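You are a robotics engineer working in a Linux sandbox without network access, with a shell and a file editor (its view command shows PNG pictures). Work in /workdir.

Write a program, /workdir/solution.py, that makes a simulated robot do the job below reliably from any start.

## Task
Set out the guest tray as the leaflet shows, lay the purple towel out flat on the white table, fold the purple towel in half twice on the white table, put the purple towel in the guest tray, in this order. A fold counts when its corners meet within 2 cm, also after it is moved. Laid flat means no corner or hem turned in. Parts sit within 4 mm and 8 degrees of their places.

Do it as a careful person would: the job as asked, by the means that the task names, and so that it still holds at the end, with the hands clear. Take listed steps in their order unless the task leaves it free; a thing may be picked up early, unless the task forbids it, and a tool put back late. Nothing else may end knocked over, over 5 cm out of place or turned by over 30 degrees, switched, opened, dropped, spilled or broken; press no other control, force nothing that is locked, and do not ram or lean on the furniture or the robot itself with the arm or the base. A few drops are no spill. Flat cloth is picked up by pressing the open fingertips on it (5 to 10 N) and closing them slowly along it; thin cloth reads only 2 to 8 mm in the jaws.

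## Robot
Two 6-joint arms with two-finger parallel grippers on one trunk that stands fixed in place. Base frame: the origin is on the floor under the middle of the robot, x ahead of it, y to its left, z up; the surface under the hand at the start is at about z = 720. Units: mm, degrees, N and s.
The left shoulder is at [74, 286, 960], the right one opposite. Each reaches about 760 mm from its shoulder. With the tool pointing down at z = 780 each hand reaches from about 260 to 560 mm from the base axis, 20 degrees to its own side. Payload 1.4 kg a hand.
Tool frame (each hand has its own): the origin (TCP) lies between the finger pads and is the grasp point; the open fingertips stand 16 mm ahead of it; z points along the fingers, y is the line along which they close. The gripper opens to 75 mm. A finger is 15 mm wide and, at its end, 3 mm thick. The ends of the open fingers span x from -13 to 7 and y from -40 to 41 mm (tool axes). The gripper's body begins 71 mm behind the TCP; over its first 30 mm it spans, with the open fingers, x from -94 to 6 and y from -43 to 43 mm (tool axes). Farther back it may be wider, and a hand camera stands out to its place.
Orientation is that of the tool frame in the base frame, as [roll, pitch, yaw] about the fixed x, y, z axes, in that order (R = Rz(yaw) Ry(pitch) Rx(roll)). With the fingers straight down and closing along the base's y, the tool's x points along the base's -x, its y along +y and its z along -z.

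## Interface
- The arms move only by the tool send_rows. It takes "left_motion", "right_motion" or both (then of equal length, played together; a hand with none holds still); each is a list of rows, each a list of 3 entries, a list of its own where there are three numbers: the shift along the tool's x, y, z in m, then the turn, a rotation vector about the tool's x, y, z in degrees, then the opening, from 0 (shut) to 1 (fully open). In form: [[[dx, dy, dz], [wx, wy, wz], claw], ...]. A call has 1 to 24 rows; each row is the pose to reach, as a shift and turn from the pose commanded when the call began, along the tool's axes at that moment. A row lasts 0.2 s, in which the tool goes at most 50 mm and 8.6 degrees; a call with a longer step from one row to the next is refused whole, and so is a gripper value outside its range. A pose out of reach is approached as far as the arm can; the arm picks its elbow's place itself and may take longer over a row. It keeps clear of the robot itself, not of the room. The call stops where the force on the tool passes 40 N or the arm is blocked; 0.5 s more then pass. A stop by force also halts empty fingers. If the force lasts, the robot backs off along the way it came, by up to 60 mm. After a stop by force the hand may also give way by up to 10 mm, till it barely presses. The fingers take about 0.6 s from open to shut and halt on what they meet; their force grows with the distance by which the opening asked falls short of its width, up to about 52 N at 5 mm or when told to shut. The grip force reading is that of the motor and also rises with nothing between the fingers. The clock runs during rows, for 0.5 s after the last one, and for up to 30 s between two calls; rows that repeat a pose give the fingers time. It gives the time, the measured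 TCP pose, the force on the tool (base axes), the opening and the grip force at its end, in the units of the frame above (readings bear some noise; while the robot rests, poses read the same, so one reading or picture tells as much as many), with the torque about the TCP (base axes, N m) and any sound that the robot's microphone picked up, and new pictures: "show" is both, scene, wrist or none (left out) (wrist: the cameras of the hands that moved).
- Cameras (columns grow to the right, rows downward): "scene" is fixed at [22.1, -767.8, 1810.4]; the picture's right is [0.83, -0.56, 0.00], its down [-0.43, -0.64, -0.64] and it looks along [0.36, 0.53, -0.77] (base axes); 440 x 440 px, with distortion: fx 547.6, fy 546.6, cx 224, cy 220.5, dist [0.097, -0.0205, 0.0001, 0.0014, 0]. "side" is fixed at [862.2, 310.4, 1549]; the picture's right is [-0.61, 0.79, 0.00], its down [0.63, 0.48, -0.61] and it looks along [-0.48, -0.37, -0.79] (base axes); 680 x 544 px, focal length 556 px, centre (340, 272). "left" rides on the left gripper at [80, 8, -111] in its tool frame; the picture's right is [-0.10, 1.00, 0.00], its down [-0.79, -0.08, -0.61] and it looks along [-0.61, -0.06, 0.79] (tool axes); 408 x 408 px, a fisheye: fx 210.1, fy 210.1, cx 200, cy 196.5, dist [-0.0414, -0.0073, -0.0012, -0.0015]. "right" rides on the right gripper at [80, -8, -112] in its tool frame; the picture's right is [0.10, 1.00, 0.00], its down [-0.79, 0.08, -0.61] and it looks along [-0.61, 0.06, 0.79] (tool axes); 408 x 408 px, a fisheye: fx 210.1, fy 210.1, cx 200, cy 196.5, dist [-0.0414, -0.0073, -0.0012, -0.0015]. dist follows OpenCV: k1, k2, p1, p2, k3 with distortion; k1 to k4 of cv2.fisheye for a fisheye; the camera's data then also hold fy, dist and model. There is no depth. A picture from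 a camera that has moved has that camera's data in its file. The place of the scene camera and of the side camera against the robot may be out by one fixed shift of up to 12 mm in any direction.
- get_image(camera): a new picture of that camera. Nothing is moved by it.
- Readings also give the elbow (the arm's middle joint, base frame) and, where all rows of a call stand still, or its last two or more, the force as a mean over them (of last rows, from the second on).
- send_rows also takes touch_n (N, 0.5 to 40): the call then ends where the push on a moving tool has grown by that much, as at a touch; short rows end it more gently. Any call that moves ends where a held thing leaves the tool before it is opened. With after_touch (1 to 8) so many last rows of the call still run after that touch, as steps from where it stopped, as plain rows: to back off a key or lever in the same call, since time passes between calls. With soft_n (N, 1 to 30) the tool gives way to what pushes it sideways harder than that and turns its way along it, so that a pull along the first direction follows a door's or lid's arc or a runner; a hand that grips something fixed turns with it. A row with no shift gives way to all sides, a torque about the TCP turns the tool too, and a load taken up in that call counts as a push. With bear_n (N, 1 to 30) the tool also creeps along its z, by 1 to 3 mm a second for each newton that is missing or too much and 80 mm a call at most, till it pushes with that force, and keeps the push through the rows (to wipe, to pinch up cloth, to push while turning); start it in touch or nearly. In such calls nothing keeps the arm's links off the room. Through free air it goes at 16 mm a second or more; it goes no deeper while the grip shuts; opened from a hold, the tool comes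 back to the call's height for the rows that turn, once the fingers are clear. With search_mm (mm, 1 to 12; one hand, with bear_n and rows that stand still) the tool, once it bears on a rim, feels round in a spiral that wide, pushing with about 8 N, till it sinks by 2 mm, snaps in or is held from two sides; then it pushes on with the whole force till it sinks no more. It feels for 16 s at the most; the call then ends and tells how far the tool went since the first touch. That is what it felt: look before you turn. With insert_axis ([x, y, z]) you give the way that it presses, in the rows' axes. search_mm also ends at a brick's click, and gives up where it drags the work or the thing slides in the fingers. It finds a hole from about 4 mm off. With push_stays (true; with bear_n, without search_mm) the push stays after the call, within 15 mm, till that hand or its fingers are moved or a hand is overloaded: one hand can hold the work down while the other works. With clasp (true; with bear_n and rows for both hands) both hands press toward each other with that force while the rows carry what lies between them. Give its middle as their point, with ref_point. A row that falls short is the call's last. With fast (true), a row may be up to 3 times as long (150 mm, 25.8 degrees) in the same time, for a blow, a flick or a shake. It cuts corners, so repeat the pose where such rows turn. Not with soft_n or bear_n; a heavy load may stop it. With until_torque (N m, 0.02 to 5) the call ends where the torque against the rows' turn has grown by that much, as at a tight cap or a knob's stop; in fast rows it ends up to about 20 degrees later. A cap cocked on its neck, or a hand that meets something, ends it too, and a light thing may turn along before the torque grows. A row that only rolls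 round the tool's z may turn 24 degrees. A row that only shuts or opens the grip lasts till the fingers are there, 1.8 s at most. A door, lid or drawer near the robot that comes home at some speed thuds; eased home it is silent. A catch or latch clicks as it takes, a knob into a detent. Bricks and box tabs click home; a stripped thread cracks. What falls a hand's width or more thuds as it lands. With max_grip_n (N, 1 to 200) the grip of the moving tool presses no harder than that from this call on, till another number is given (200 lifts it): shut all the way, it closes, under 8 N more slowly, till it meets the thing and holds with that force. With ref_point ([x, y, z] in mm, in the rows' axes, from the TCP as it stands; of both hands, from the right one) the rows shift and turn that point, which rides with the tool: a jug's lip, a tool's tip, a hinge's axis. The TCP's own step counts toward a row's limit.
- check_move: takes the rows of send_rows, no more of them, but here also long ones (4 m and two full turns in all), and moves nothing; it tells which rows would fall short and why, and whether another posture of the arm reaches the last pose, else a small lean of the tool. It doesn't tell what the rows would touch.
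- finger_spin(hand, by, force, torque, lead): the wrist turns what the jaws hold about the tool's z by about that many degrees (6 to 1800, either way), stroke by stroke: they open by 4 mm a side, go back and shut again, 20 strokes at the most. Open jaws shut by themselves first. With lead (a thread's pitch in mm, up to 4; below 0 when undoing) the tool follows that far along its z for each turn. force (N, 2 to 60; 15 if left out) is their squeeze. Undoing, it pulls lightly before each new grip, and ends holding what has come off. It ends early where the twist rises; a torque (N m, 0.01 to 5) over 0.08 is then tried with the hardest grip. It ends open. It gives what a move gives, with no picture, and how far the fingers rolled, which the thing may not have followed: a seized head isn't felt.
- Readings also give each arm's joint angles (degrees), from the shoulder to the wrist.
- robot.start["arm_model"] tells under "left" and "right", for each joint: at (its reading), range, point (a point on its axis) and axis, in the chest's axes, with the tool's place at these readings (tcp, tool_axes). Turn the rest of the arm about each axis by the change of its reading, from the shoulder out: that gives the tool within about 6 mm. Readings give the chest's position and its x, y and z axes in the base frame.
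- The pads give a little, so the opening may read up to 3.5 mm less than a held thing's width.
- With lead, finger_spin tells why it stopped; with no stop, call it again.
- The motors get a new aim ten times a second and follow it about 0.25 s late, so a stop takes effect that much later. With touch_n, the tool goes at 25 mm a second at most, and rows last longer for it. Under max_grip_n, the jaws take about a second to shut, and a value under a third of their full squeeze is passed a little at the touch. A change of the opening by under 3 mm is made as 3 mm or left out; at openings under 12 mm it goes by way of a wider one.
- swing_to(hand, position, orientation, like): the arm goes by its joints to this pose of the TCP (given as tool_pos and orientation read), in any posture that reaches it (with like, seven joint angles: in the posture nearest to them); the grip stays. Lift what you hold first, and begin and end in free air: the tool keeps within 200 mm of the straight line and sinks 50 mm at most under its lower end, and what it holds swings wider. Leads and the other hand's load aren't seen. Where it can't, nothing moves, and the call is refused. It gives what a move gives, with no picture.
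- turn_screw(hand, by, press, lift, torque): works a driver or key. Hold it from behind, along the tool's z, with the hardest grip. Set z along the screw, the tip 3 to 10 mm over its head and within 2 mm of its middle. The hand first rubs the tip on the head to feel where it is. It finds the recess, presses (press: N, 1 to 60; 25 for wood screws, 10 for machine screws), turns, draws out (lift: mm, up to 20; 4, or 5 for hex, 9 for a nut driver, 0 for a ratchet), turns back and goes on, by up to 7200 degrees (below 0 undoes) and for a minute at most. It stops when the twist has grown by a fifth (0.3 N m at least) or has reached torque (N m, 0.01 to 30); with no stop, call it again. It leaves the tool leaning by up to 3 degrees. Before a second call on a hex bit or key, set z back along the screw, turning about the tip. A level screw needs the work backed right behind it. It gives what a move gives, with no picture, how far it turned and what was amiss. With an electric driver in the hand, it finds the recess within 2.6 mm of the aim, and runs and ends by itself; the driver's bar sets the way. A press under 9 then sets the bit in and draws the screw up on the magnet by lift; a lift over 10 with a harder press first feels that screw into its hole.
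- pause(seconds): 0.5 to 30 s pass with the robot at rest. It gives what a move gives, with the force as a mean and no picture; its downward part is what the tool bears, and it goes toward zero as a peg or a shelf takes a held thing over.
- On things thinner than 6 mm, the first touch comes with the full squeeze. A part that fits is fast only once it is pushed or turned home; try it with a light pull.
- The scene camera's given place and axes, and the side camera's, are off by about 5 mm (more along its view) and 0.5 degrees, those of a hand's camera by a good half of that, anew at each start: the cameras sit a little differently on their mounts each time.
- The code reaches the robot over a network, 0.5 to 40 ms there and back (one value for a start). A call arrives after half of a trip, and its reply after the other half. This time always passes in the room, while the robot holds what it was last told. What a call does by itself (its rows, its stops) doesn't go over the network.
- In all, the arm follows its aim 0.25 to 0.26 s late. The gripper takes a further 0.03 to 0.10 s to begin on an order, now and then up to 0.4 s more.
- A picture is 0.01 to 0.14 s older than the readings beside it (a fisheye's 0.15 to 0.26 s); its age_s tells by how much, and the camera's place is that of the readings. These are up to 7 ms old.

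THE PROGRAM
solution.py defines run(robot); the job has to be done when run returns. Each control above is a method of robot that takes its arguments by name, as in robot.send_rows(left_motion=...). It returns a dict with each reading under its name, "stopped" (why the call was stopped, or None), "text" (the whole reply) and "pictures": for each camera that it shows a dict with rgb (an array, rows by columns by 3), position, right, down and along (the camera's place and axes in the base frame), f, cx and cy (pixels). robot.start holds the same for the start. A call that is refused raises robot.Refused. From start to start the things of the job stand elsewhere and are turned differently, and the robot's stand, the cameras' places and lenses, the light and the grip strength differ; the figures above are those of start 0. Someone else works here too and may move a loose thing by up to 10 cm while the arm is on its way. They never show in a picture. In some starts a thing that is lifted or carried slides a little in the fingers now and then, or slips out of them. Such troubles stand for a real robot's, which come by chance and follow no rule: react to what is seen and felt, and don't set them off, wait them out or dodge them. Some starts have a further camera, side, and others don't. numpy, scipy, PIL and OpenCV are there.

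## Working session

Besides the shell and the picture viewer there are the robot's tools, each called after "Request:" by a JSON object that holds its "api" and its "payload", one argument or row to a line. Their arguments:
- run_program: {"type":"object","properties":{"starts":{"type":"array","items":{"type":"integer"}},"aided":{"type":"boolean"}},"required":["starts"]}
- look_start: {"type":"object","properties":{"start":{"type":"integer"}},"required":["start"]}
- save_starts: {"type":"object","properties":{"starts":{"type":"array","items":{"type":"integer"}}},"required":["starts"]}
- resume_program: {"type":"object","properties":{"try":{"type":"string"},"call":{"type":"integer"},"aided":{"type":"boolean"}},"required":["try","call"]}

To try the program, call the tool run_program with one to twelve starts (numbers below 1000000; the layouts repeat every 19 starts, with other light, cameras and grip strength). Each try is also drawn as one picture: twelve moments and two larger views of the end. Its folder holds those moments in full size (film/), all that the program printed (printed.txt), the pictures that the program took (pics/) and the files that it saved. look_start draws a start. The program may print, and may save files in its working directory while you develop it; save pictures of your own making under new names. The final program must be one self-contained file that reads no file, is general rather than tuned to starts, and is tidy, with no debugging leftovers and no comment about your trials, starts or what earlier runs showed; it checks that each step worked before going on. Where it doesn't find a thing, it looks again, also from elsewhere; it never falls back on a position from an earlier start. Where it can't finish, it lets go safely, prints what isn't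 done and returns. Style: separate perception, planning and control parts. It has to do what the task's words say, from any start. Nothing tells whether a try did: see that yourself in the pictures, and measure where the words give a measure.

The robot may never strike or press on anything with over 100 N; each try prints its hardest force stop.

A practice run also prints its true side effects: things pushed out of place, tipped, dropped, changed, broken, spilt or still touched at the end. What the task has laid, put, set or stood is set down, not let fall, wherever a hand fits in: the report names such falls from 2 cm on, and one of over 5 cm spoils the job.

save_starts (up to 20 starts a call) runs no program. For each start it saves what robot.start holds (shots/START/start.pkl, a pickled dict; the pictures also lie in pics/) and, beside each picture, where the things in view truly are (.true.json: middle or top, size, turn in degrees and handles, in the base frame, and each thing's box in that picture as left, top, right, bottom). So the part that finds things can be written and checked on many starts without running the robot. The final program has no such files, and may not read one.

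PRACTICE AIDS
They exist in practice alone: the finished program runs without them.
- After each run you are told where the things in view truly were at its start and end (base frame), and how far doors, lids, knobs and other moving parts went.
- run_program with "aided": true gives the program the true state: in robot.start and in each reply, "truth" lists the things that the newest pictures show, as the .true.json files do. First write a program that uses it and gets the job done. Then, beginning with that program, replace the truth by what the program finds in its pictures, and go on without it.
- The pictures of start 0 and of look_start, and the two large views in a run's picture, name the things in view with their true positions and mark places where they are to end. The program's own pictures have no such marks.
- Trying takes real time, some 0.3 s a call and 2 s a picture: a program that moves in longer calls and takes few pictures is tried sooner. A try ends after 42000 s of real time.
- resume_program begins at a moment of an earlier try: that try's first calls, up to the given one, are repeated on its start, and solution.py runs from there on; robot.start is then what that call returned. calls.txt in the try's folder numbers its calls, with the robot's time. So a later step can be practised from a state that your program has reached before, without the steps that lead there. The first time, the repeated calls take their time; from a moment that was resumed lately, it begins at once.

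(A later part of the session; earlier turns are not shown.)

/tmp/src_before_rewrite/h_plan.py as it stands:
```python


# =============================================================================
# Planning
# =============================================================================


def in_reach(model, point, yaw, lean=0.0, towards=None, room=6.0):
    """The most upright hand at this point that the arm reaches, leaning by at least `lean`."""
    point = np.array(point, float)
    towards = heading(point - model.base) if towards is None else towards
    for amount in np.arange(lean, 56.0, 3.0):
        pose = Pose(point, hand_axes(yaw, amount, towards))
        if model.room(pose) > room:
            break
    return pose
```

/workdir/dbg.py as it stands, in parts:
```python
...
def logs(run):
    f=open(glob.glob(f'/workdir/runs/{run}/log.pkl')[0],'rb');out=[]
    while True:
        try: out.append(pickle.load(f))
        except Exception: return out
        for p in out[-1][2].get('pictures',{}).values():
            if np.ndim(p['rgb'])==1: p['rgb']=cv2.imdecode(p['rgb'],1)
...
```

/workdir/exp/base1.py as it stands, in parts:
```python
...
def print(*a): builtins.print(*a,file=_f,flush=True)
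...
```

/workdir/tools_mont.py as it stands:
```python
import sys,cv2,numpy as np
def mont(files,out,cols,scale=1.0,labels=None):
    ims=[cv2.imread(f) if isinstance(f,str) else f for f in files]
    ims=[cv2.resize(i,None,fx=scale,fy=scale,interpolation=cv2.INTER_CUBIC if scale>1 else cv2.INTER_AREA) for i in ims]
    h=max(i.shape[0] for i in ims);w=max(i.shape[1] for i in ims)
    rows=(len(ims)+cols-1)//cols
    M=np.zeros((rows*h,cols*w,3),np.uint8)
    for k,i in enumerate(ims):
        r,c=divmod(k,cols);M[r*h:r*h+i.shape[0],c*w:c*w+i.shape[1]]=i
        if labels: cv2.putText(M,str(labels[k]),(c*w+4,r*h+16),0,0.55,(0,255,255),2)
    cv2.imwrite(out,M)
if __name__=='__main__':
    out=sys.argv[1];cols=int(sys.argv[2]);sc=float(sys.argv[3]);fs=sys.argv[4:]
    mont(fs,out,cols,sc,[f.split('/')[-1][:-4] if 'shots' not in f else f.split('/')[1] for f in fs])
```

```bash
cd /workdir && cat src/j_control.py src/k_scene.py src/z_run.py src/h_plan.py
```

```text
# =============================================================================
# Control: moving the true hands through the world
# =============================================================================

MOST_ROWS = 24
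JOINT_STEP = vec(7.5, 7.5, 7.5, 7.5, 7.5, 10.0)


class Trouble(Exception):
    """A step did not work."""


def in_steps(starts, waypoints, stride, swing, least=1):
    """Poses for one row each, taking several hands together in straight lines through their waypoints."""
    rows = []
    for goals in waypoints:
        steps = [start.step_to(goal) for start, goal in zip(starts, goals)]
        count = max(least, *[math.ceil(max(norm(step[:3]) / stride, norm(step[3:]) / swing)) for step in steps])
        rows += [[start.blend(goal, (k + 1) / count) for start, goal in zip(starts, goals)] for k in range(count)]
        starts = goals
    return rows


@dataclass
class Aim:
    """What an arm is told: the pose as its motors read it, the opening, and how hard the fingertips press down.

    `wish` is the true pose that this is meant to bring about, `slack` the side of its friction that each joint
    is on, and `spare` what else its aim needs to be ahead of it.
    """

    pose: Pose
    opening: float
    press: float = 0.0
    wish: Pose = None
    slack: np.ndarray = 0.0
    spare: np.ndarray = 0.0
    rows: int = 1


class Body:
    """The robot's controls, with its latest readings."""

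    def __init__(self, robot):
        self.robot = robot
        self.left, self.right = Arm(self, "left"), Arm(self, "right")
        self.take(robot.start)

    def take(self, readings):
        self.readings = readings
        for arm in (self.left, self.right):
            arm.joints = arm.model.joints_of(readings, arm.side)
            arm.width = float(readings[arm.side + "_gripper_width"])
            arm.force = np.array(readings[arm.side + "_force"], float)

    def send(self, aims, **options):
        """Sends {arm: [aim for each row]}; gives why the call ended early, or None."""
        motions = {arm.side + "_motion": arm.rows_for(own) for arm, own in aims.items()}
        self.take(self.robot.send_rows(**motions, **options))
        ended = self.readings["stopped"] or next((key for key in self.readings if "out of reach" in key), None)
        for arm, own in aims.items():
            arm.aim = own[-1]
            if ended:
                arm.aim = Aim(read_pose(self.readings, arm.side), own[-1].opening)
        return ended

    def move(self, goals, stride=35.0, swing=7.0, rows=1, dwell=0, opening=None, press=None, **options):
        """Takes {arm: [waypoints]} together in straight lines, in at least so many rows, while the opening and
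        the press change evenly to the given ones. Gives why that ended early, or None."""
        arms = list(goals)
        count = max(len(own) for own in goals.values())
        waypoints = [[own[min(k, len(own) - 1)] for own in goals.values()] for k in range(count)]
        starts = [arm.stand for arm in arms]
        path = in_steps(starts, waypoints, stride, swing)
        if len(path) < rows:
            path = [[start.blend(goal, (k + 1) / rows) for start, goal in zip(starts, waypoints[-1])] for k in range(rows)]
        ramp = np.r_[np.arange(1, len(path) + 1) / len(path), np.ones(dwell)]
        path += [path[-1]] * dwell
        wishes = {}
        for k, arm in enumerate(arms):
            openings = arm.aim.opening + (0 if opening is None else opening - arm.aim.opening) * ramp
            presses = arm.aim.press + (0 if press is None else press - arm.aim.press) * ramp
            wishes[arm] = list(zip([poses[k] for poses in path], openings, presses))
        done, ended = 0, None
        while done < len(path) and not ended:
            aims = {arm: [arm.aim] for arm in arms}
            for together in zip(*[arm.aims_for(wishes[arm][done:done + MOST_ROWS]) for arm in arms]):
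                parts = in_steps([own[-1].pose for own in aims.values()], [[aim.pose for aim in together]], 48.0, 8.4,
                                 min(max(aim.rows for aim in together), 8))
                if len(aims[arms[0]]) + len(parts) > MOST_ROWS + 1:
                    break
                for k, (own, aim) in enumerate(zip(aims.values(), together)):
                    own += [replace(aim, pose=poses[k]) for poses in parts]
                done += 1
            ended = self.send({arm: own[1:] for arm, own in aims.items()}, **options)
        return ended

    def settle(self, goals, tolerance=1.0, tries=3, **options):
        """Takes out what the soft joints leave of the way to {arm: pose}."""
        for _ in range(tries):
            off = {arm: [goal] for arm, goal in goals.items() if norm((arm.pose.p - goal.p) * vec(1, 1, 0.5)) > tolerance}
            if off:
                self.move(off, dwell=1, **options)

    def shift(self, arms, shift, **options):
        return self.move({arm: [arm.stand.shifted(shift)] for arm in arms}, **options)

    def jaws(self, arms, opening, **options):
        """Takes the fingers there with the hands at rest."""
        return self.send({arm: [replace(arm.aim, opening=opening)] for arm in arms}, **options)

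    def pause(self, seconds):
        self.take(self.robot.pause(seconds=seconds))


class Arm:
    """One arm, spoken to in poses of its true hand in the world."""

    def __init__(self, body, side):
        start = body.robot.start
        self.body, self.side = body, side
        self.model = ArmModel(start, side)
        self.given_mount = read_pose(start, side).inverse() @ camera_pose(start["pictures"][side])
        self.mount = self.given_mount
        self.mount_errors, self.whites = [], []
        self.joints = self.width = self.force = None
        self.aim = Aim(read_pose(start, side), FULL_OPENING)

    @property
    def pose(self):
        return self.model.true_chain(self.joints)[0]

    @property
    def tip(self):
        return self.pose.outward(UP * FINGERTIP)

    @property
    def stand(self):
        """Where the next move starts. Pressed fingertips stick, so their place tells little about the aim."""
        return self.aim.wish if self.aim.press else self.pose

    def aims_for(self, wishes):
        """Aims that take the true hand from where it is through these (pose, opening, press).

        Each joint keeps the lead that its aim has over it in free air. The lead is changed by what
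        friction takes where the joint turns back, and by what the joint gives under the press.
        """
        model, joints, slack, spare = self.model, self.joints, self.aim.slack, self.aim.spare
        if self.aim.press:
            joints = self._joints_for(self.aim.wish, joints)
        else:
            told = model.solve(self.aim.pose, joints, model.chain)
            spare = 0.0 if told is None else told - joints - model.lead(joints, slack, 0.0)
        aims = []
        for pose, opening, press in wishes:
            before, joints = joints, self._joints_for(pose, joints)
            slack = np.clip(slack + (joints - before) / 0.15, -1, 1)
            told = model.chain(joints + spare + model.lead(joints, slack, press))[0]
            rows = int(np.max(np.abs(joints - before) / JOINT_STEP) + 0.9) or 1
            aims.append(Aim(told, opening, press, pose, slack, spare, rows))
        return aims

    def _joints_for(self, pose, near):
        """Where the arm is too short for the pose, the hand leans outward till it gets there."""
        outward = direction(heading(pose.p - self.model.base))
        for lean in range(0, 50, 2):
            joints = self.model.solve(Pose(pose.p, turn(vec(outward[1], -outward[0], 0) * lean) @ pose.R), near)
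            if joints is not None and self.model.to_stops(joints)[2:4].min() > 1.0:
                return joints
        raise Trouble(f"the {self.side} hand can't reach {np.round(pose.p)}")

    def move(self, *waypoints, **options):
        return self.body.move({self: waypoints}, **options)

    def shift(self, shift, **options):
        return self.move(self.stand.shifted(shift), **options)

    def settle(self, goal, **options):
        self.body.settle({self: goal}, **options)

    def jaws(self, opening, **options):
        return self.body.jaws([self], opening, **options)

    def ease_to(self, goal, tries=4):
        """Comes to a pose finely: each joint arrives the way that it will go on turning when the hand sinks."""
        for _ in range(tries):
            joints = self._joints_for(goal, self.joints)
            higher = self._joints_for(goal.shifted(UP * 3), joints)
            run_up = self.model.true_chain(higher + np.where(higher - joints > 0.01, 0.4, -0.4))[0]
            ended = self.move(run_up, run_up, goal, stride=12, dwell=2)
            trace("  ease", goal.step_to(self.pose) * 10)  #dev
            if norm(self.pose.p - goal.p) > 10:
                ended = ended or "something is in its way"
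            if ended or norm((self.pose.p - goal.p)[:2]) < 0.6:
                break
        return ended

    def can_reach(self, *waypoints):
        """Whether the robot would let the hand go through these poses to the last one."""
        aims = self.aims_for([(pose, self.aim.opening, 0.0) for pose in waypoints[-MOST_ROWS:]])
        reply = self.body.robot.check_move(**{self.side + "_motion": self.rows_for(aims)})
        "short" in reply["text"] and trace("  reach", reply["text"][26:150])  #dev
        return not any("would fall short" in key for key in reply)

    def rows_for(self, aims):
        steps = [self.aim.pose.inverse() @ aim.pose for aim in aims]
        return [[(step.p / 1000).tolist(), turn_vector(step.R).tolist(), float(np.clip(aim.opening / FULL_OPENING, 0, 1))]
                for step, aim in zip(steps, aims)]

    def learn_touch(self, z):
        """The fingertips stand on something of this height."""
        before = self.pose
        self.model.learn_height(self.joints, vec(-6 * np.sign(before.R[2, 0]), 0, FINGERTIP), z)
        self.aim.wish = self.pose @ before.inverse() @ self.stand

    def picture(self):
        picture = self.body.robot.get_image(camera=self.side)["pictures"][self.side]
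        return View(picture, self.pose @ self.mount, self.mount, self.width, self.whites)

    def learn_mount(self, view):
        errors = measure_mount(view, self.given_mount)
        if errors is not None:
            self.mount_errors.append(errors)
            self.mount = view.mount = self.given_mount.nudged(np.median(self.mount_errors, axis=0))


# =============================================================================
# The job: finding the tray, and teaching each arm where it truly is
# =============================================================================

# Places from the tray's middle, heights, yaws and leans; the last two of each hand are spares.
TEACHING_STATIONS = {
    "left": ((-20, 150, 890, -70, 10), (70, 130, 860, -20, 15), (20, 110, 900, 50, 0), (0, 170, 930, -40, 15), (0, 150, 900, 10, 0)),
    "right": ((0, -120, 930, 0, 10), (0, -60, 880, -60, 0), (20, 0, 880, 30, 20), (-30, 130, 880, 80, 25), (0, 0, 940, 0, 0), (0, -80, 900, 45, 10)),
}


class Scene:
    """Where the tray and its board are. Every picture that shows the tray refines the model of its arm."""

    def __init__(self, body):
        self.body = body
        self.tray = self.board = None
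        self.bay_taken = False

    def look(self, arm):
        view = arm.picture()
        fit = fit_tray(view, self.tray, vec(3, 3, 3, 0.6, 0.6, 0.6), (5, 3, 2, 2))
        if fit.share < 0.4 and fit.agreeing < 150 and self._find_moved_tray(view):
            return view
        if fit.agreeing > 45 and fit.share > 0.4:
            view.camera = view.camera.nudged(fit.values)
            arm.model.learn(arm.joints, arm.mount, view.camera, fit.information)
        return view

    def _find_moved_tray(self, view):
        rough = search_tray(view, self.tray.yaw + np.arange(-30.0, 31.0, 5.0))
        if rough is None:
            return False
        fit = fit_tray(view, rough, vec(15, 15, 1, 0.2, 0.2, 4), (10, 7, 5, 3, 2, 2))
        if fit.agreeing < 150 or fit.share < 0.6:
            return False
        tray = view.camera @ view.camera.nudged(fit.values).inverse() @ rough
        self.tray = on_floor(tray.outward(UP * TRAY_TOP), tray.yaw)
        return True

    def sight_tray(self, arm):
        """Teaches an arm that may still be far off; tells whether its picture showed the tray."""
        view = arm.picture()
        arm.learn_mount(view)
        tray = self.tray or search_tray(view)
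        if tray is None:
            return False
        for start in (view.camera, match_tray_area(view, tray)):
            view.camera = start
            for reaches in ((12, 9, 7, 5, 3, 2), (4, 3, 2, 2)):
                fit = fit_tray(view, tray, vec(60, 60, 60, 10, 10, 10), reaches)
                view.camera = view.camera.nudged(fit.values)
            if fit.agreeing > 130 and fit.share > 0.55:
                if self.tray is None:
                    self.tray, self.board = tray, tray @ on_floor(BOARD_MIDDLE)
                arm.model.learn(arm.joints, arm.mount, view.camera, fit.information)
                return True
        return False

    def find_tray(self):
        left, right = self.body.left, self.body.right
        if self.sight_tray(left) or self.sight_tray(right):
            return
        for y in (-200.0, -350.0, -80.0):
            right.move(Pose((380, y, 980), hand_axes()), dwell=2)
            if self.sight_tray(right):
                return
        raise Trouble("the tray isn't found")

    def teach(self, arm):
        """Shows the tray to the hand's camera in several postures."""
        stations, seen = TEACHING_STATIONS[arm.side], 0
        for x, y, z, yaw, lean in stations:
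            pose = in_reach(arm.model, self.tray.p + vec(x, y, z), yaw, lean)
            if arm.model.room(pose) > 2:
                arm.move(pose, dwell=2)
                seen += self.sight_tray(arm)
            if seen == len(stations) - 2:
                break
        if seen < 2:
            raise Trouble(f"the {arm.side} hand's camera doesn't show the tray clearly")

    def get_ready(self):
        left = self.body.left
        self.find_tray()
        self.teach(left)
        left.move(in_reach(left.model, (330, max(self.tray.p[1] + 450, 250), 930), 0.0, 10.0))
        self.teach(self.body.right)
        self.centre_on_robot()

    def centre_on_robot(self):
        """The tray was first placed by an arm that hadn't been taught; it is where both shoulders come out right."""
        models = [self.body.left.model, self.body.right.model]
        for _ in range(12):
            shift = -np.mean([model.errors[9:12] for model in models], axis=0) * vec(1, 1, 0)
            self.tray, self.board = self.tray.shifted(shift), self.board.shifted(shift)
            for model in models:
                model.shift_sightings(shift)


# =============================================================================
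# The job as a whole
# =============================================================================


def run(robot):
    body = Body(robot)
    scene = Scene(body)
    tray, towel = TrayWork(body, scene), TowelWork(body, scene)
    steps = [("finding the tray", scene.get_ready, None),
             ("setting out the tray", tray.set_out, tray.let_go),
             ("laying the towel flat", towel.lay_flat, towel.let_go),
             ("folding the towel twice", towel.fold_twice, towel.let_go),
             ("putting the towel in the tray", towel.put_in_tray, towel.let_go),
             ("checking the tray", tray.set_out, tray.let_go)]
    for done, (name, step, let_go) in enumerate(steps):
        try:
            step()
        except (Trouble, robot.Refused) as trouble:
            print(f"Stopped at {name}: {trouble}. Not done: {', '.join(name for name, _, _ in steps[done:])}.")
            trace("STOPPED", name, trouble)  #dev
            with contextlib.suppress(Trouble, robot.Refused):
                if let_go:
                    let_go()
            return
    print("The tray is set out, and the towel lies folded in it.")


# =============================================================================
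# Planning: hand poses
# =============================================================================


def least_lean(model, pose_at, most=50.0):
    """The pose_at(lean) with the least lean that the arm reaches with room to spare, or else the roomiest."""
    rooms = []
    for lean in np.arange(0.0, most + 1, 5.0):
        rooms.append(model.room(pose_at(lean)))
        if rooms[-1] > 5:
            low, high = max(lean - 5, 0), lean
            while high - low > 1:
                middle = (low + high) / 2
                low, high = (low, middle) if model.room(pose_at(middle)) > 5 else (middle, high)
            return pose_at(high)
    return pose_at(5.0 * np.argmax(rooms))


def lean_of(pose):
    return math.degrees(math.acos(min(-pose.R[2, 2], 1.0)))


def leaning_out(model, point, axes, lean):
    """These axes with the fingers swung away from the arm's shoulder."""
    outward = direction(heading(point - model.base))
    return turn(vec(outward[1], -outward[0], 0) * lean) @ axes


def in_reach(model, point, yaw, lean=0.0):
    """The hand at this point, leaning outward as far as the arm needs."""
    point = np.array(point, float)
    return least_lean(model, lambda more: Pose(point, leaning_out(model, point, hand_axes(yaw, lean), more)))


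def on_tips(point, axes):
    return Pose(point - axes[:, 2] * FINGERTIP + UP * 6 * abs(axes[2, 0]), axes)


def tilting(tilt):
    """Raises the finger toward `tilt`, by turning the hand so many degrees as that vector is long."""
    return turn((tilt[1], -tilt[0], 0))


def tips_at(model, point, yaw, lean=0.0, tilt=(0.0, 0.0)):
    """The hand with its fingertips at this point, leaning outward as far as the arm needs."""
    return least_lean(model, lambda more: on_tips(point, leaning_out(model, point, tilting(tilt) @ hand_axes(yaw, lean), more)))


def tips_level_at(model, point, yaw, lean=0.0, tilt=(0.0, 0.0)):
    """The hand with its fingertips at this point: to reach it, it leans only about the line of closing."""
    sense = 1 if abs(wrap(heading(point - model.base) - yaw)) < 90 else -1
    return least_lean(model, lambda more: on_tips(point, tilting(tilt) @ hand_axes(yaw, lean + sense * more)), 40.0)
```

View /workdir/tmp/a.png

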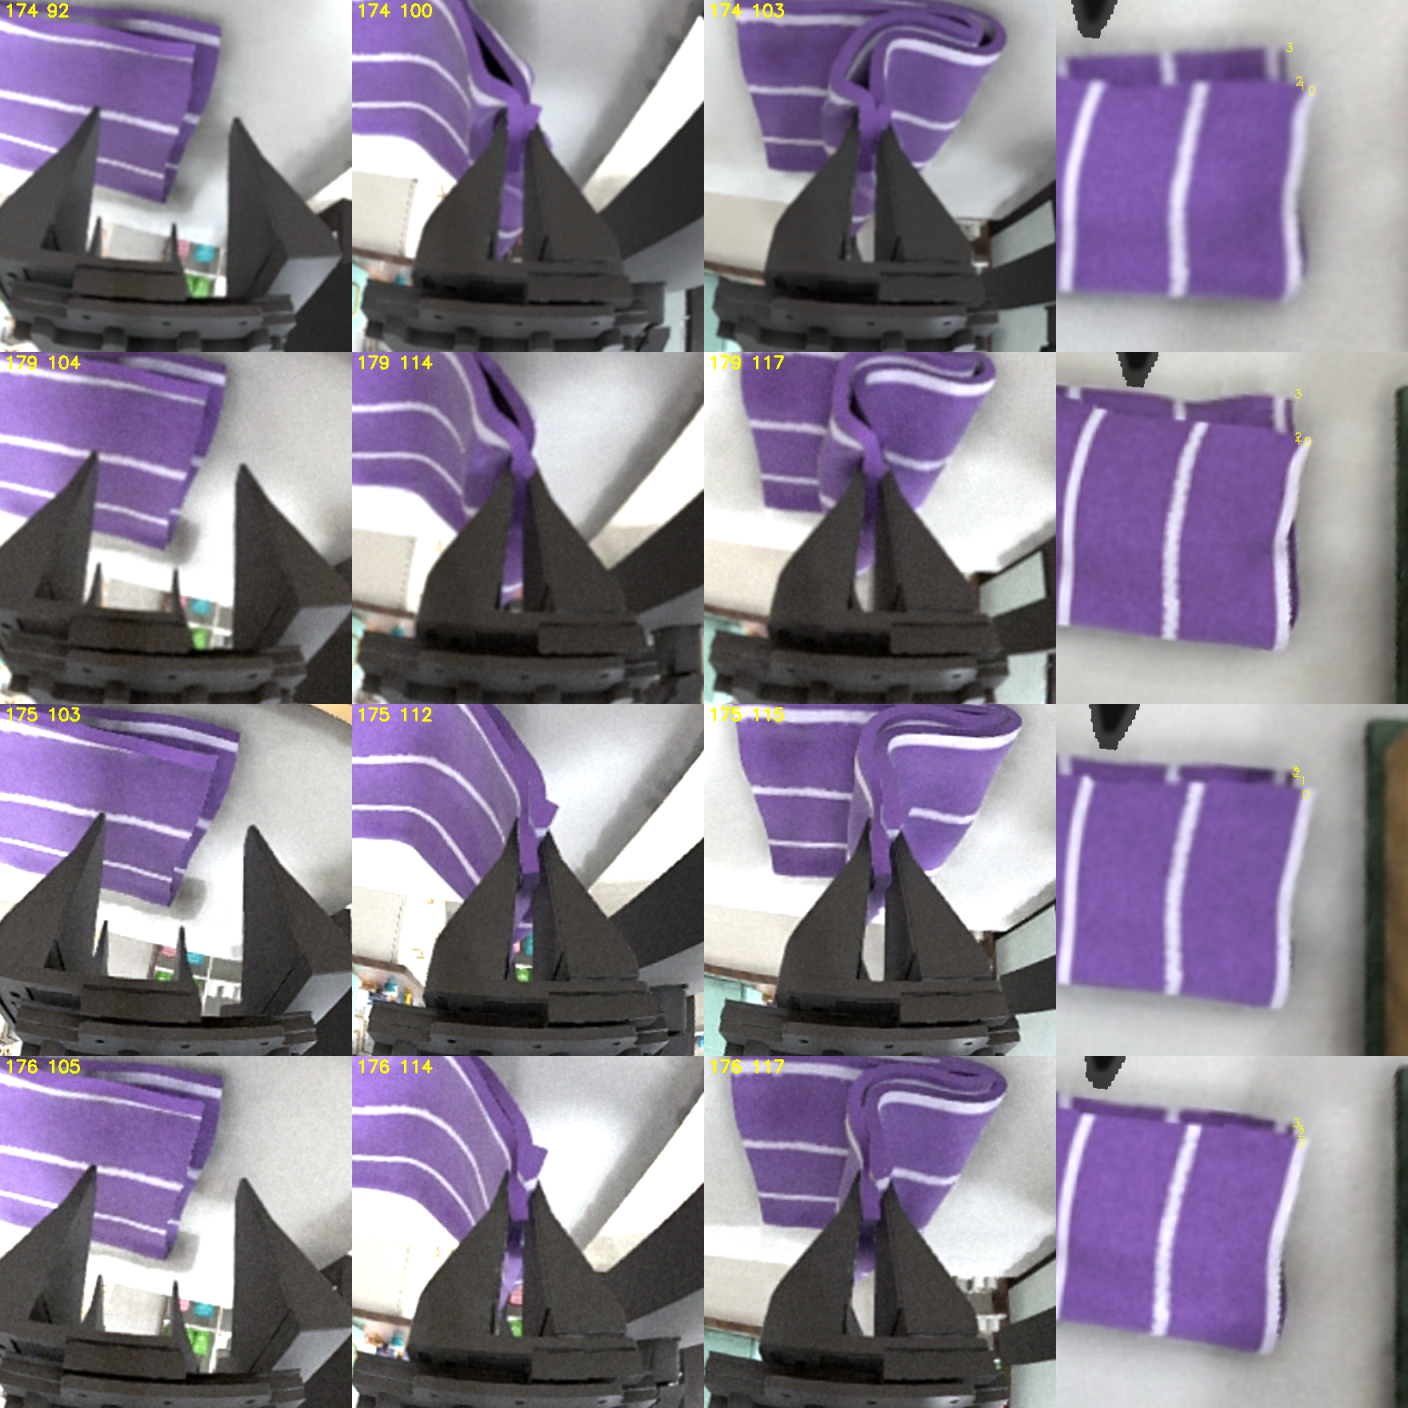

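```bash
cd /workdir && cat t96.py t112.py; grep -n -A40 "STACKED" runs/046_start182/out.txt | cut -c1-220 | head -80
```

```text
from dbg import *
import sys
def segs(m,q):
    h,P,A=m.chain(q);return {'up':(P[1],P[2]),'fore':(P[2],P[3]),'wr':(P[3],P[4]),'roll':(P[4],h.outward((-44,0,-110))),'body':(h.outward((-75,0,-85)),h.outward((-13,0,-85))),'cam':(h.outward((70,0,-120)),h.outward((85,0,-110)))}
def sd(a,b):
    t=np.linspace(0,1,25)[:,None];X=a[0]+(a[1]-a[0])*t;Y=b[0]+(b[1]-b[0])*t;return np.linalg.norm(X[:,None]-Y[None],axis=2).min()
def dists(M,ql,qr):
    l,r=segs(M['left'],ql),segs(M['right'],qr);return sorted((round(sd(l[a],r[b])),a,b) for a in l for b in r)
if __name__=='__main__':
  for run in sys.argv[1:]:
    log=logs(run);M={h:ArmModel(log[0][2],h) for h in('left','right')}
    for n,(name,kw,res) in enumerate(log):
        if name!='send_rows': continue
        ev=[k for k in res if 'out of reach' in k and 'other arm' in str(res[k])]
        q={h:M[h].joints_of(res,h) for h in M};d=dists(M,q['left'],q['right'])
        if ev or (n>140 and d[0][0]<130): print(run,n,'MEET' if ev else '    ',d[:4])
from dbg import *
from t96 import dists
import sys,re
for k in range(171,183):
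    run=f'{sys.argv[1]}_start{k}';log=logs(run);st=log[0][2];m={h:ArmModel(st,h) for h in('left','right')}
    out=open(f'runs/{run}/out.txt').read();a=re.search(r'#(\d+) .*TOWEL STACKED',out)
    if not a: continue
    n0=int(a[1]);rows=[]
    for n in range(n0+1,min(n0+12,len(log))):
        name,kw,res=log[n]
        if name!='send_rows': continue
        q={h:m[h].joints_of(res,h) for h in m};d=dists(m,q['left'],q['right'])[0]
        rows.append(f"{n}:{d[0]:.0f}{d[1][:2]}/{d[2][:2]} F{np.linalg.norm(res['left_force']):.0f},{np.linalg.norm(res['right_force']):.0f}"+('*' if res['stopped'] or any('reach' in x for x in res) else ''))
    print(k,' '.join(rows[2:]))
84:#172 t=252 w=1704 TOWEL STACKED [[461, 153, 744], [464, 165, 723], [462, 166, 729], [460, 171, 735]] sides [24  6  8 20] top 753.0 open 0.27
85-#175 t=261 w=1728 TRIAL E right TRUE [[461,153,744],[464,165,723],[462,166,729],[460,171,735]] 0.27
86-#179 t=265 w=1763 touched [422,119,731] [0,-2,4] | [277,163,729] [-3,2,11] |
87-#180 t=266 w=1773 pressed [422,118,730] [0,-1,10] | [277,164,729] [-2,1,10] |
88-#181 t=270 w=1825 pinched [409,126,733] [1,-2,10] 13.4 | [302,153,733] [-4,1,14] 12.5 |
89-   #183 t=271.7  ['right hand out of reach, approached as far as the arm can:row 3 (row 3: the arm would meet the other arm; short by 4.0 mm and 0.']
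90-#183 t=272 w=1870 STOPPED a move ended early (right hand out of reach, approached as far as the arm can)
91-   #184 t=273.0  ['right hand out of reach, approached as far as the arm can:row 1 (row 1: the arm would meet the other arm; short by 16.0 mm and 0']
92-#187 t=278 w=1943 DONE
```

```bash
cd /workdir && cat exp/dev.py | head -150; cat dry.py
```

```text
# ---------------------------------------------------------------- development harness
import os, pickle, builtins, traceback, copy
real_run = run
np.set_printoptions(precision=1, suppress=True, linewidth=220)
START = int(os.getcwd().split('start')[-1].split('_')[0]) if 'start' in os.getcwd() else 0
VARIANT = START // 19
_out = open('out.txt', 'w') if 'runs' in os.getcwd() else None
def say(*a): builtins.print(*a, file=_out, flush=True)
def wall():
    open('.t', 'w').write('x'); return os.stat('.t').st_mtime
class Recorder:
    def __init__(s, robot):
        s.robot = robot; s.start = robot.start; s.Refused = robot.Refused; s.truth = {}; s.raw = {}; s.scene = s.frame = s.view = None; s.fv = open('views.pkl', 'wb'); s.n = 0; s.t0 = wall(); s.f = open('log.pkl', 'wb'); s.clock = 0
        s.keep('start', {}, robot.start)
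    def keep(s, name, kw, res):
        for t in res.get('truth', []): s.raw[t['name']] = t
        if getattr(s.scene, 'centred', 0) and s.frame is None and 'bamboo guest tray' in s.raw:
            t = s.raw['bamboo guest tray']; s.frame = s.scene.tray @ on_floor(t['centre'], t['yaw'] + 90).inverse(); say('frame', s.scene.tray.p - at_height(t['centre'], 0), round(s.frame.yaw, 1))
        for k, t in s.raw.items():
            s.truth[k] = t if s.frame is None or 'centre' not in t else {**t, 'centre': s.frame.outward(t['centre']), 'yaw': t.get('yaw', 0) + s.frame.yaw, **({'own_corners': s.frame.outward(t['own_corners'])} if 'own_corners' in t else {})}
        s.clock = res.get('clock', s.clock); small = dict(res); s.flush_view()
        if name != 'start': small['pictures'] = {k: {**p, 'rgb': cv2.imencode('.jpg', np.asarray(p['rgb']), [cv2.IMWRITE_JPEG_QUALITY, 97, cv2.IMWRITE_JPEG_SAMPLING_FACTOR, cv2.IMWRITE_JPEG_SAMPLING_FACTOR_444])[1].ravel()} for k, p in res.get('pictures', {}).items()}
        pickle.dump((name, kw, small), s.f); s.f.flush(); return res
    def flush_view(s):
        if s.view is not None and s.scene is not None and s.scene.tray is not None:
            n, side, v, hand, tag, truth = s.view
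            pickle.dump(dict(n=n, side=side, camera=(v.camera.p, v.camera.R), mount=(v.mount.p, v.mount.R), opening=v.opening, hand=(hand.p, hand.R), tag=tag, tray=(s.scene.tray.p, s.scene.tray.R), truth=truth), s.fv); s.fv.flush()
        s.view = None
    def __getattr__(s, name):
        def call(**kw):
            s.n += 1
            res = s.keep(name, kw, getattr(s.robot, name)(**kw))
            odd = [f'{k}:{str(v)[:70]}' for k, v in res.items() if ('short' in k or 'sound' in k or 'reach' in k) and v]
            if res.get('stopped') or odd: say(f'   #{s.n} t={s.clock}', (res.get('stopped') or '')[:90], odd or '')
            return res
        return call
    def mark(s, *a): say(f'#{s.n} t={s.clock:.0f} w={wall() - s.t0:.0f}', *a)
    def state(s, body, scene):
        pickle.dump(dict(n=s.n, tray=(scene.tray.p, scene.tray.R), board=(scene.board.p, scene.board.R), truth=s.truth, start={k: v for k, v in s.start.items() if k != 'pictures'} | {'pictures': {k: {**p, 'rgb': None} for k, p in s.start['pictures'].items()}},
                         **{a.side: (a.aim.pose.p, a.aim.pose.R, a.aim.opening, a.aim.press, a.aim.slack, a.model.errors, a.model.sightings, a.mount.p, a.mount.R) for a in (body.left, body.right)}), open(f'state{s.n}.pkl', 'wb'))
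    def towel(s, tag='', cam=None):
        if cam: s.get_image(camera=cam)
        if 'purple towel' not in s.truth: return s.mark('STAGE', tag)
        t = s.truth['purple towel']; C = np.array(t['own_corners'])
        s.mark('TOWEL', tag, np.round(C).astype(int).tolist(), 'sides', np.linalg.norm(C - np.roll(C, -1, 0), axis=1).astype(int), 'top', t['top_z'], 'open', t['lies_open']); return C
REC = []
def fmt(a):
    if isinstance(a, (tuple, list)) and any(isinstance(b, np.ndarray) for b in a): return ' '.join(fmt(b) for b in a) + ' |'
    return str(np.round(a).astype(int).tolist()).replace(' ', '') if isinstance(a, np.ndarray) else str(a).replace(', ', ',')
NAMES={'shampoo bottle':'small shampoo bottle','conditioner bottle':'small conditioner bottle','body wash bottle':'small body wash bottle','lotion bottle':'small lotion bottle','soap dish':'china soap dish','soap':'guest soap','jar':'cotton pad jar','lid':'wooden jar lid'}
def trace(*a, truth=False, part=None):
    t = REC[0].truth.get('purple towel') if truth else None; more = ['TRUE', fmt(np.array(t['own_corners'])), t['lies_open']] if t else []
    if part is not None and NAMES[part.name] in REC[0].truth:
        q = REC[0].truth[NAMES[part.name]]; T = REC[0].truth['bamboo guest tray']['centre']; c = at_height(q['centre'], q['foot_top_z'][0])
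        more = ['| err', fmt(part.pose.outward(UP * part.shape.height / 2) - q['centre']), 'seat', fmt(c - at_height(T, 0) - part.seat), 'tilt', q['tilt']]
    REC[0].mark(*[fmt(round(b, 1) if isinstance(b, float) else b) for b in a], *more)
def keep_tags(rec, scene):
    tags = {}; look = scene.look
    def tagged(arm):
        v = look(arm); import sys; f = sys._getframe(2); w = f.f_locals.get('self'); p = f.f_locals.get('wanted') or f.f_locals.get('part') or getattr(w, 'load', None)
        if arm.side == 'right':
            tags[rec.n] = (f.f_code.co_name, p and p.name, v.camera.p, v.camera.R, v.mount.p, v.mount.R, v.opening, arm.pose.p, arm.pose.R, scene.tray.p, dict(rec.truth)); pickle.dump(tags, open('tags.pkl', 'wb'))
        return v
    scene.look = tagged
def begin(robot, teach=('left', 'right')):
    rec = Recorder(robot); REC[:] = [rec]; body = Body(rec); scene = Scene(body); L, R = body.left, body.right
    if rec.truth:
        t = rec.truth['bamboo guest tray']['centre']; scene.tray = on_floor(t); scene.board = scene.tray @ on_floor(BOARD_MIDDLE)
    rec.fake = getattr(type(robot), 'fake', False)
    if rec.fake: scene.sight_tray = lambda arm: True; scene.look = lambda arm: arm.picture()
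    scene.get_ready()
    rec.mark('taught')
    return rec, body, scene, L, R
def resumed(robot, path):
    S = pickle.load(open(path, 'rb')); now = robot.start; rec = Recorder(robot); REC[:] = [rec]; rec.start = S['start']; rec.truth = {**S['truth'], **rec.truth}; rec.fake = False
    body = Body(rec); scene = Scene(body); scene.tray = Pose(*S['tray']); scene.board = Pose(*S['board'])
    for a in (body.left, body.right):
        v = S[a.side]; a.aim = Aim(Pose(v[0], v[1]), v[2], slack=v[4]); a.model.errors, a.model.sightings, a.mount = v[5], v[6], Pose(v[7], v[8])
    body.pause(0.5)
    return rec, body, scene, body.left, body.right
_picture, _scene_init = Arm.picture, Scene.__init__
def picture(arm):
    import sys; v = _picture(arm); f = sys._getframe(1); tag = []
    while f and len(tag) < 5: tag.append(f.f_code.co_name); f = f.f_back
    if REC: REC[0].view = (REC[0].n, arm.side, v, arm.pose, tag, dict(REC[0].truth))
    return v
def scene_init(s, body): _scene_init(s, body); REC[0].scene = s
Arm.picture, Scene.__init__ = picture, scene_init
_centre = Scene.centre_on_robot
def centre(s): s.first = s.tray; _centre(s); s.centred = 1
Scene.centre_on_robot = centre
def whole(robot):
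    rec = Recorder(robot); REC[:] = [rec]; rec.fake = getattr(type(robot), 'fake', False)
    if rec.fake: fake_all(rec)
    real_run(rec); rec.mark('DONE'); rec.flush_view()
def fake_all(rec):
    def ready(scene):
        scene.tray = on_floor(rec.truth['bamboo guest tray']['centre']); scene.board = scene.tray @ on_floor(BOARD_MIDDLE)
    Scene.find_tray = ready; Scene.sight_tray = lambda s, arm: True; Scene.look = lambda s, arm: arm.picture()
    def true(p):
        t = rec.truth[NAMES[p.name]]; return on_floor(t['centre'], t['yaw'] + 90, t['foot_top_z'][0])
    G = globals(); G['locate'] = lambda p, *s: p.pose or true(p); G['fit_part'] = lambda s, p, pose, *a: Sighting(pose, 100, 100, .5)
    TrayWork.on_seat = lambda w, p, pose, *a: norm((pose.p - w.seat_of(p).p)[:2]) < 9; take = TrayWork.take
    def t(w, p, g):
        R = w.arm; jaws = R.jaws
        def j(o, **k): jaws(g.width); R.width = g.width
        R.jaws = j; take(w, p, g); R.jaws = jaws
    TrayWork.take = t
    if os.environ.get('NOPARTS'): TrayWork.set_out = lambda w: None
    seq = []
    def rect(c, hx, hy, h=0, hems=(True, False)): return Outline([np.array(c) + turned(vec(a * hx, b * hy), h) for a, b in ((1, -1), (1, 1), (-1, 1), (-1, -1))], 1, hems)
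    def find(*a):
        if not seq:
            p = Workplace(rec.scene.board); C = np.array(rec.truth['purple towel']['own_corners'])[:, :2]
            seq.extend([Outline(C, 1, (True, False)), rect((p.near + 205, p.middle), 205, 135), rect((394, p.middle), 102, 135), rect((432, p.middle + 90), 102, 135, -43), rect(p.turned, 135, 102, 4, (False, True)),
                        rect((392, p.turned[1]), 68, 102, 0, (False, True)), rect(p.stacked + 25, 68, 102, 38, (False, True)), rect(p.stacked + vec(*eval(os.environ.get('OFF', '0,0'))), 102, 68, p.stacked_heading + float(os.environ.get('DH', 0))), rect(rec.scene.tray.p[:2] + BAY, 102, 68)])
            if C[:2, 0].mean() < p.far - 30: seq.insert(1, rect((p.far - 120, p.middle), 120, 135))
        return seq.pop(0)
    G['find_towel'] = find; ClothSight.edge = ClothSight.stripe = lambda *a, **k: None; ClothSight.corner = lambda s, guess, *a: guess
def run(robot):
    try: globals().get('experiment', whole)(robot)
    except Exception: say('CRASH', *[l.split(', ', 1)[-1][:150] for l in traceback.format_exc().split('\n')[1:] if l.startswith('  File') or not l.startswith(' ')][-6:]); builtins.print('failed, see out.txt')
"""kinematic dry run: python dry.py start [start...]"""
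import sys,os,json,glob,pickle,runpy
from lib import *
from t96 import dists
class Refused(Exception): pass
class Fake:
    Refused=Refused;fake=True
    def __init__(s,k):
        s.start=pickle.load(open(f'/workdir/shots/{k%19}/start.pkl','rb'));T={}
        for f in glob.glob(f'/workdir/shots/{k%19}/pics/*.true.json'):
            for t in json.load(open(f))['things']: T[t['name']]=t
        s.start['truth']=list(T.values());s.start['stopped']=None;s.r={k:v for k,v in s.start.items() if k!='truth'};s.m={h:ArmModel(s.start,h) for h in('left','right')}
    def send_rows(s,**kw):
        r=dict(s.r);n=0;Q={h:[s.m[h].joints_of(r,h)] for h in s.m}
        for h in s.m:
            rows=kw.get(h+'_motion')
            if not rows: continue
            n=len(rows);assert n<=24
            p0=read_pose(r,h);last=Pose();q=s.m[h].joints_of(r,h)
            for d,w,g in rows:
                P=Pose(np.array(d)*1000,turn(w));st=last.step_to(P);assert norm(st[:3])<50 and norm(st[3:])<8.6,st;last=P
                qq=q;q=s.m[h].solve(p0@P,q,s.m[h].chain);assert q is not None,(h,qq,(p0@P).p,d);lim=s.m[h].limits
                Q[h].append(q)
                if (q<lim[:,0]+2).any() or (q>lim[:,1]-2).any(): s.limit(h,q,(p0@P).p)
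            P=p0@P;r[h+'_tool_pos']=P.p;r[h+'_orientation']=Rotation.from_matrix(P.R).as_euler('xyz',degrees=True);r[h+'_joint angles']=np.insert(q,2,0);r[h+'_gripper_width']=max(g*75,15.)
        d=min(dists(s.m,Q['left'][min(k,len(Q['left'])-1)],Q['right'][min(k,len(Q['right'])-1)])[0]+(k,) for k in range(0,n+1,2))
        if d[0]<128 and d[1:3]!=('body','body') and os.environ.get('NEAR'): print('   NEAR',round(r['clock']),d,np.round(r['left_tool_pos']),np.round(r['right_tool_pos']))
        r['clock']+=n*.2+.5;s.r=r;return r
    def limit(s,h,q,p):
        if s.r['clock']!=getattr(s,'lc',-1) and getattr(s,'nl',0)<3: print('   LIMIT',round(s.r['clock']),h,q.round(),p.round());s.nl=getattr(s,'nl',0)+1
        s.lc=s.r['clock']
    def check_move(s,**kw): return {'text':''}
    def pause(s,seconds): return s.r
    def get_image(s,camera): return {'pictures':{camera:s.start['pictures'][camera]}}
for k in map(int,sys.argv[1:]):
    d=f'/workdir/tmp/dry_start{k}';os.makedirs(d,exist_ok=True);os.chdir(d);print('=====',k)
    runpy.run_path('/workdir/solution.py')['run'](Fake(k))
```

```bash
cd /workdir && python t96.py 046_start182 | tail -12; python - <<'E'
from dbg import *
log=logs('046_start182')
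for n in range(176,186):
    name,kw,res=log[n]
    if name=='send_rows': print(n,res['left_tool_pos'],res['left_orientation'],res['right_tool_pos'],res['right_orientation'],res['left_joint angles'],res['right_joint angles'])
E
grep -h "TOWEL STACKED\|TOWEL END\|TRIAL\|pinched" runs/045_start1{72,73,77,82}/out.txt | cut -c1-170 | tail -30; ls runs | grep 041; python t97.py 041
```

```text
046_start182 181      [(128, 'roll', 'body'), (128, 'wr', 'body'), (132, 'roll', 'roll'), (132, 'wr', 'roll')]
046_start182 182      [(124, 'roll', 'body'), (124, 'wr', 'body'), (128, 'roll', 'roll'), (128, 'wr', 'roll')]
046_start182 183 MEET [(105, 'roll', 'body'), (105, 'wr', 'body'), (117, 'roll', 'roll'), (117, 'wr', 'roll')]
046_start182 184 MEET [(112, 'roll', 'body'), (112, 'wr', 'body'), (123, 'roll', 'roll'), (123, 'wr', 'roll')]
046_start182 185      [(112, 'roll', 'body'), (112, 'wr', 'body'), (123, 'roll', 'roll'), (123, 'wr', 'roll')]
046_start182 187      [(117, 'roll', 'body'), (117, 'wr', 'body'), (127, 'roll', 'roll'), (127, 'wr', 'roll')]
176 [256.0, 183.5, 764.9] [178.5, 23.0, 75.8] [420.2, 110.7, 771.0] [165.9, 24.1, -112.2] [24.9, 11.0, 0.0, 149.2, 13.7, 67.8, -77.8] [43.7, 69.8, 0.0, 44.1, 49.6, 67.4, -23.8]
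177 [261.2, 181.6, 744.8] [178.5, 23.7, 75.1] [414.7, 111.4, 756.7] [166.0, 23.4, -111.9] [24.3, 17.5, 0.0, 148.7, 8.1, 67.0, -79.2] [44.3, 70.5, 0.0, 45.9, 47.6, 67.9, -23.5]
178 [263.4, 180.4, 744.0] [178.4, 23.6, 75.3] [411.4, 110.7, 752.5] [165.9, 23.0, -111.9] [24.3, 17.9, 0.0, 148.2, 8.0, 67.0, -78.8] [44.5, 70.5, 0.0, 46.7, 47.2, 68.0, -23.4]
179 [267.5, 179.0, 737.1] [177.5, 23.7, 75.0] [411.1, 109.6, 743.8] [166.5, 22.5, -111.9] [24.2, 20.0, 0.0, 148.3, 5.1, 67.1, -78.9] [44.7, 71.2, 0.0, 47.2, 46.1, 68.8, -23.1]
180 [267.1, 179.4, 736.6] [177.2, 23.5, 74.7] [410.9, 109.2, 742.9] [166.5, 22.0, -111.9] [24.3, 19.9, 0.0, 148.6, 4.6, 67.3, -79.0] [44.8, 71.8, 0.0, 46.2, 47.0, 68.9, -23.2]
181 [291.9, 168.5, 740.4] [176.8, 25.1, 74.3] [398.0, 117.0, 745.7] [166.6, 21.5, -111.7] [23.3, 22.5, 0.0, 142.5, 8.0, 65.7, -80.1] [46.4, 70.6, 0.0, 47.8, 46.5, 69.6, -21.7]
182 [293.0, 166.6, 744.8] [176.2, 25.3, 73.9] [397.0, 122.2, 751.5] [166.8, 22.1, -111.2] [23.5, 21.5, 0.0, 142.4, 8.6, 65.5, -80.1] [46.9, 70.3, 0.0, 47.2, 46.8, 69.6, -21.6]
183 [293.0, 166.9, 744.8] [176.3, 25.3, 74.0] [379.5, 106.7, 775.1] [166.4, 20.1, -111.1] [23.4, 21.5, 0.0, 142.4, 8.6, 65.5, -80.1] [47.2, 63.2, 0.0, 55.6, 47.4, 70.0, -21.7]
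184 [288.4, 171.9, 757.8] [177.2, 24.3, 74.4] [377.4, 104.5, 779.1] [166.1, 19.5, -111.1] [23.4, 17.9, 0.0, 142.4, 13.2, 66.4, -80.3] [47.2, 62.7, 0.0, 55.5, 48.7, 70.0, -21.7]
185 [288.4, 173.4, 758.5] [177.3, 24.0, 74.5] [378.2, 104.2, 781.4] [166.6, 19.5, -111.3] [23.3, 17.7, 0.0, 142.4, 13.5, 66.7, -80.3] [47.3, 62.2, 0.0, 55.9, 48.5, 70.4, -21.4]
#320 t=575 w=3003 pinched [289,105,724] [-1,-2,11] 3.8 | [297,322,722] [-1,1,10] 3.0 |
#372 t=651 w=3595 pinched [318,75,727] [-3,-3,12] 6.9 | [307,225,723] [-2,1,10] 9.3 |
#402 t=698 w=4020 TOWEL STACKED [[477, 171, 745], [477, 184, 723], [474, 193, 728], [476, 168, 735]] sides [25 10 26 10] top 755.0 open 0.27
#411 t=716 w=4175 pinched [429,141,730] [2,-2,12] 11.5 | [306,179,728] [-5,3,23] 9.0 |
#426 t=741 w=4500 TOWEL END [[456, -13, 754], [458, -15, 737], [444, -6, 740], [456, -20, 747]] sides [17 16 19  9] top 774.0 open 0.24
#257 t=473 w=2377 pinched [284,49,726] [-2,0,11] 4.2 | [268,270,721] [-1,2,12] 8.7 |
#305 t=548 w=3142 pinched [325,45,729] [-3,-2,11] 8.7 | [308,197,722] [-2,1,8] 8.2 |
#335 t=596 w=3579 TOWEL STACKED [[463, 138, 740], [464, 142, 723], [464, 135, 728], [461, 151, 731]] sides [17  8 16 15] top 759.0 open 0.26
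#346 t=616 w=3739 pinched [430,116,732] [0,-3,11] 8.7 | [294,136,728] [-1,1,13] 11.4 |
#357 t=630 w=4003 pinched [427,114,735] [1,-2,11] 8.3 |
#368 t=644 w=4273 pinched [431,113,732] [3,0,9] 8.2 |
#378 t=658 w=4491 pinched [431,114,733] [2,0,9] 8.8 |
#387 t=670 w=4691 pinched [429,112,735] [3,0,8] 8.7 |
#309 t=584 w=2899 pinched [280,94,726] [-1,-2,10] 8.3 | [273,316,721] [-1,2,11] 2.9 |
#362 t=663 w=3510 pinched [327,86,728] [-4,-3,12] 8.6 | [320,232,722] [-3,2,10] 10.6 |
#400 t=722 w=4022 TOWEL STACKED [[460, 186, 737], [457, 197, 723], [453, 196, 729], [452, 170, 732]] sides [18  7 26 18] top 752.0 open 0.27
#408 t=738 w=4142 pinched [417,161,735] [2,0,12] 9.3 | [292,196,731] [-2,0,11] 10.9 |
#418 t=751 w=4381 pinched [417,160,735] [2,0,10] 8.6 |
#428 t=764 w=4594 pinched [422,153,735] [3,0,11] 7.8 |
#438 t=778 w=4794 pinched [422,155,733] [2,0,11] 9.8 |
#448 t=791 w=4960 pinched [422,155,735] [2,0,11] 7.7 |
#276 t=495 w=2498 pinched [281,112,725] [-1,-2,10] 8.3 | [278,336,721] [-2,1,11] 3.2 |
#328 t=573 w=3265 pinched [332,97,728] [-3,-2,11] 8.6 | [325,250,722] [-3,1,11] 8.3 |
#366 t=634 w=3795 TOWEL STACKED [[455, 250, 740], [449, 249, 723], [445, 248, 729], [446, 254, 740]] sides [18  7 12  9] top 751.0 open 0.27
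#373 t=648 w=3911 pinched [301,178,734] [-2,-2,11] 12.2 | [432,199,731] [1,0,11] 8.3 |
#383 t=662 w=4187 pinched [432,201,729] [2,0,9] 9.0 |
#393 t=676 w=4405 pinched [434,202,729] [3,1,10] 9.0 |
#403 t=689 w=4609 pinched [435,203,728] [2,2,8] 9.0 |
#413 t=702 w=4826 pinched [437,202,729] [3,1,9] 8.0 |
041_start152
041_start153
041_start154
041_start155
041_start156
041_start157
041_start159
041_start161
041_start162
041_start167
041_start168
041_start169
152 | F  6/24 | S  5/27 | E 82/85 | tows 3 | w 9.1/8.9 8.2 7.8 | h 8.4/7.4 c1-c2 [12,2,-20] | o 8.2/6.8 c1-c2 [-41,7,-135] | d 8.2/6.8 c1-c2 [-45,-52,-24]
153 | F 14/25 | S 14/22 | E 61/61 | tows 3 | w 11.0/7.2 8.1 8.1 | h 10.7/7.8 c1-c2 [6,1,-15] | o 10.4/7.2 c1-c2 [-51,11,-131] | d 10.4/7.2 c1-c2 [-38,-17,-10]
154 | F 21/39 | S 17/26 | E 18/21 | tows 2 | w 12.0/10.6 | h 11.6/10.2 c1-c2 [-7,-17,-14] | o 11.1/9.9 c1-c2 [-2,-21,-12] | d 11.1/9.9 c1-c2 [0,-24,-5]
155 | F 10/25 | S  9/25 | E  9/17 | tows 2 | w 11.0/9.0 | h 10.7/9.0 c1-c2 [-1,-3,-12] | o 10.7/8.7 c1-c2 [-1,-3,-11] | d 10.7/8.4 c1-c2 [0,-6,-10]
156 | F  6/23 | S  6/22 | E 21/28 | tows 2 | w 9.1/10.4 9.1 10.4 | h 10.1/9.9 c1-c2 [2,-15,-11] | o 10.1/9.6 c1-c2 [8,-18,-10] | d 10.1/9.6 c1-c2 [8,-20,-7]
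157 | F 29/40 | S 27/37 | E 18/32 | tows 3 | w 11.2/11.2 | h 10.5/10.5 c1-c2 [-6,-1,-19] | o 10.5/10.2 c1-c2 [-11,-3,-23] | d 10.5/10.2 c1-c2 [-1,-13,-16]
159 | F  6/22 | S  9/24 | E  9/19 | tows 3 | w 8.8/11.0 | h 8.4/11.0 c1-c2 [-4,-2,-14] | o 7.7/11.0 c1-c2 [-3,-1,-15] | d 7.7/11.0 c1-c2 [-3,-1,-15]
161 | F  8/24 | S 10/24 | E 17/26 | tows 3 | w 8.7/12.3 | h 8.4/12.0 c1-c2 [-2,-5,-10] | o 8.4/11.5 c1-c2 [0,-8,-7] | d 8.4/11.5 c1-c2 [-2,-7,-8]
162 | F 15/27 | S 16/29 | E 13/19 | tows 4 | w 10.4/10.1 | h 9.8/9.7 c1-c2 [-4,-9,-15] | o 9.8/9.4 c1-c2 [-2,-8,-14] | d 9.7/9.4 c1-c2 [-2,-10,-11]
167 | F 12/20 | S 10/19 | E 17/20 | tows 2 | w 9.6/12.1 9.6 10.2 | h 9.9/11.5 c1-c2 [8,-5,-16] | o 9.3/11.5 c1-c2 [4,-5,-21] | d 9.3/11.5 c1-c2 [5,-1,-4]
168 | F 20/33 | S 22/33 | E 23/33 | tows 3 | w 8.6/11.5 | h 8.2/11.5 c1-c2 [4,2,-9] | o 7.9/11.3 c1-c2 [-1,-2,-17] | d 7.9/11.3 c1-c2 [2,-2,-14]
169 | F 14/29 | S 13/28 | E 11/16 | tows 3 | w 8.0/11.2 8.8 7.2 | h 7.2/10.8 c1-c2 [2,-7,-3] | o 6.8/10.4 c1-c2 [-31,-8,-149] | d 6.4/10.4 c1-c2 [-2,-3,-18]
```

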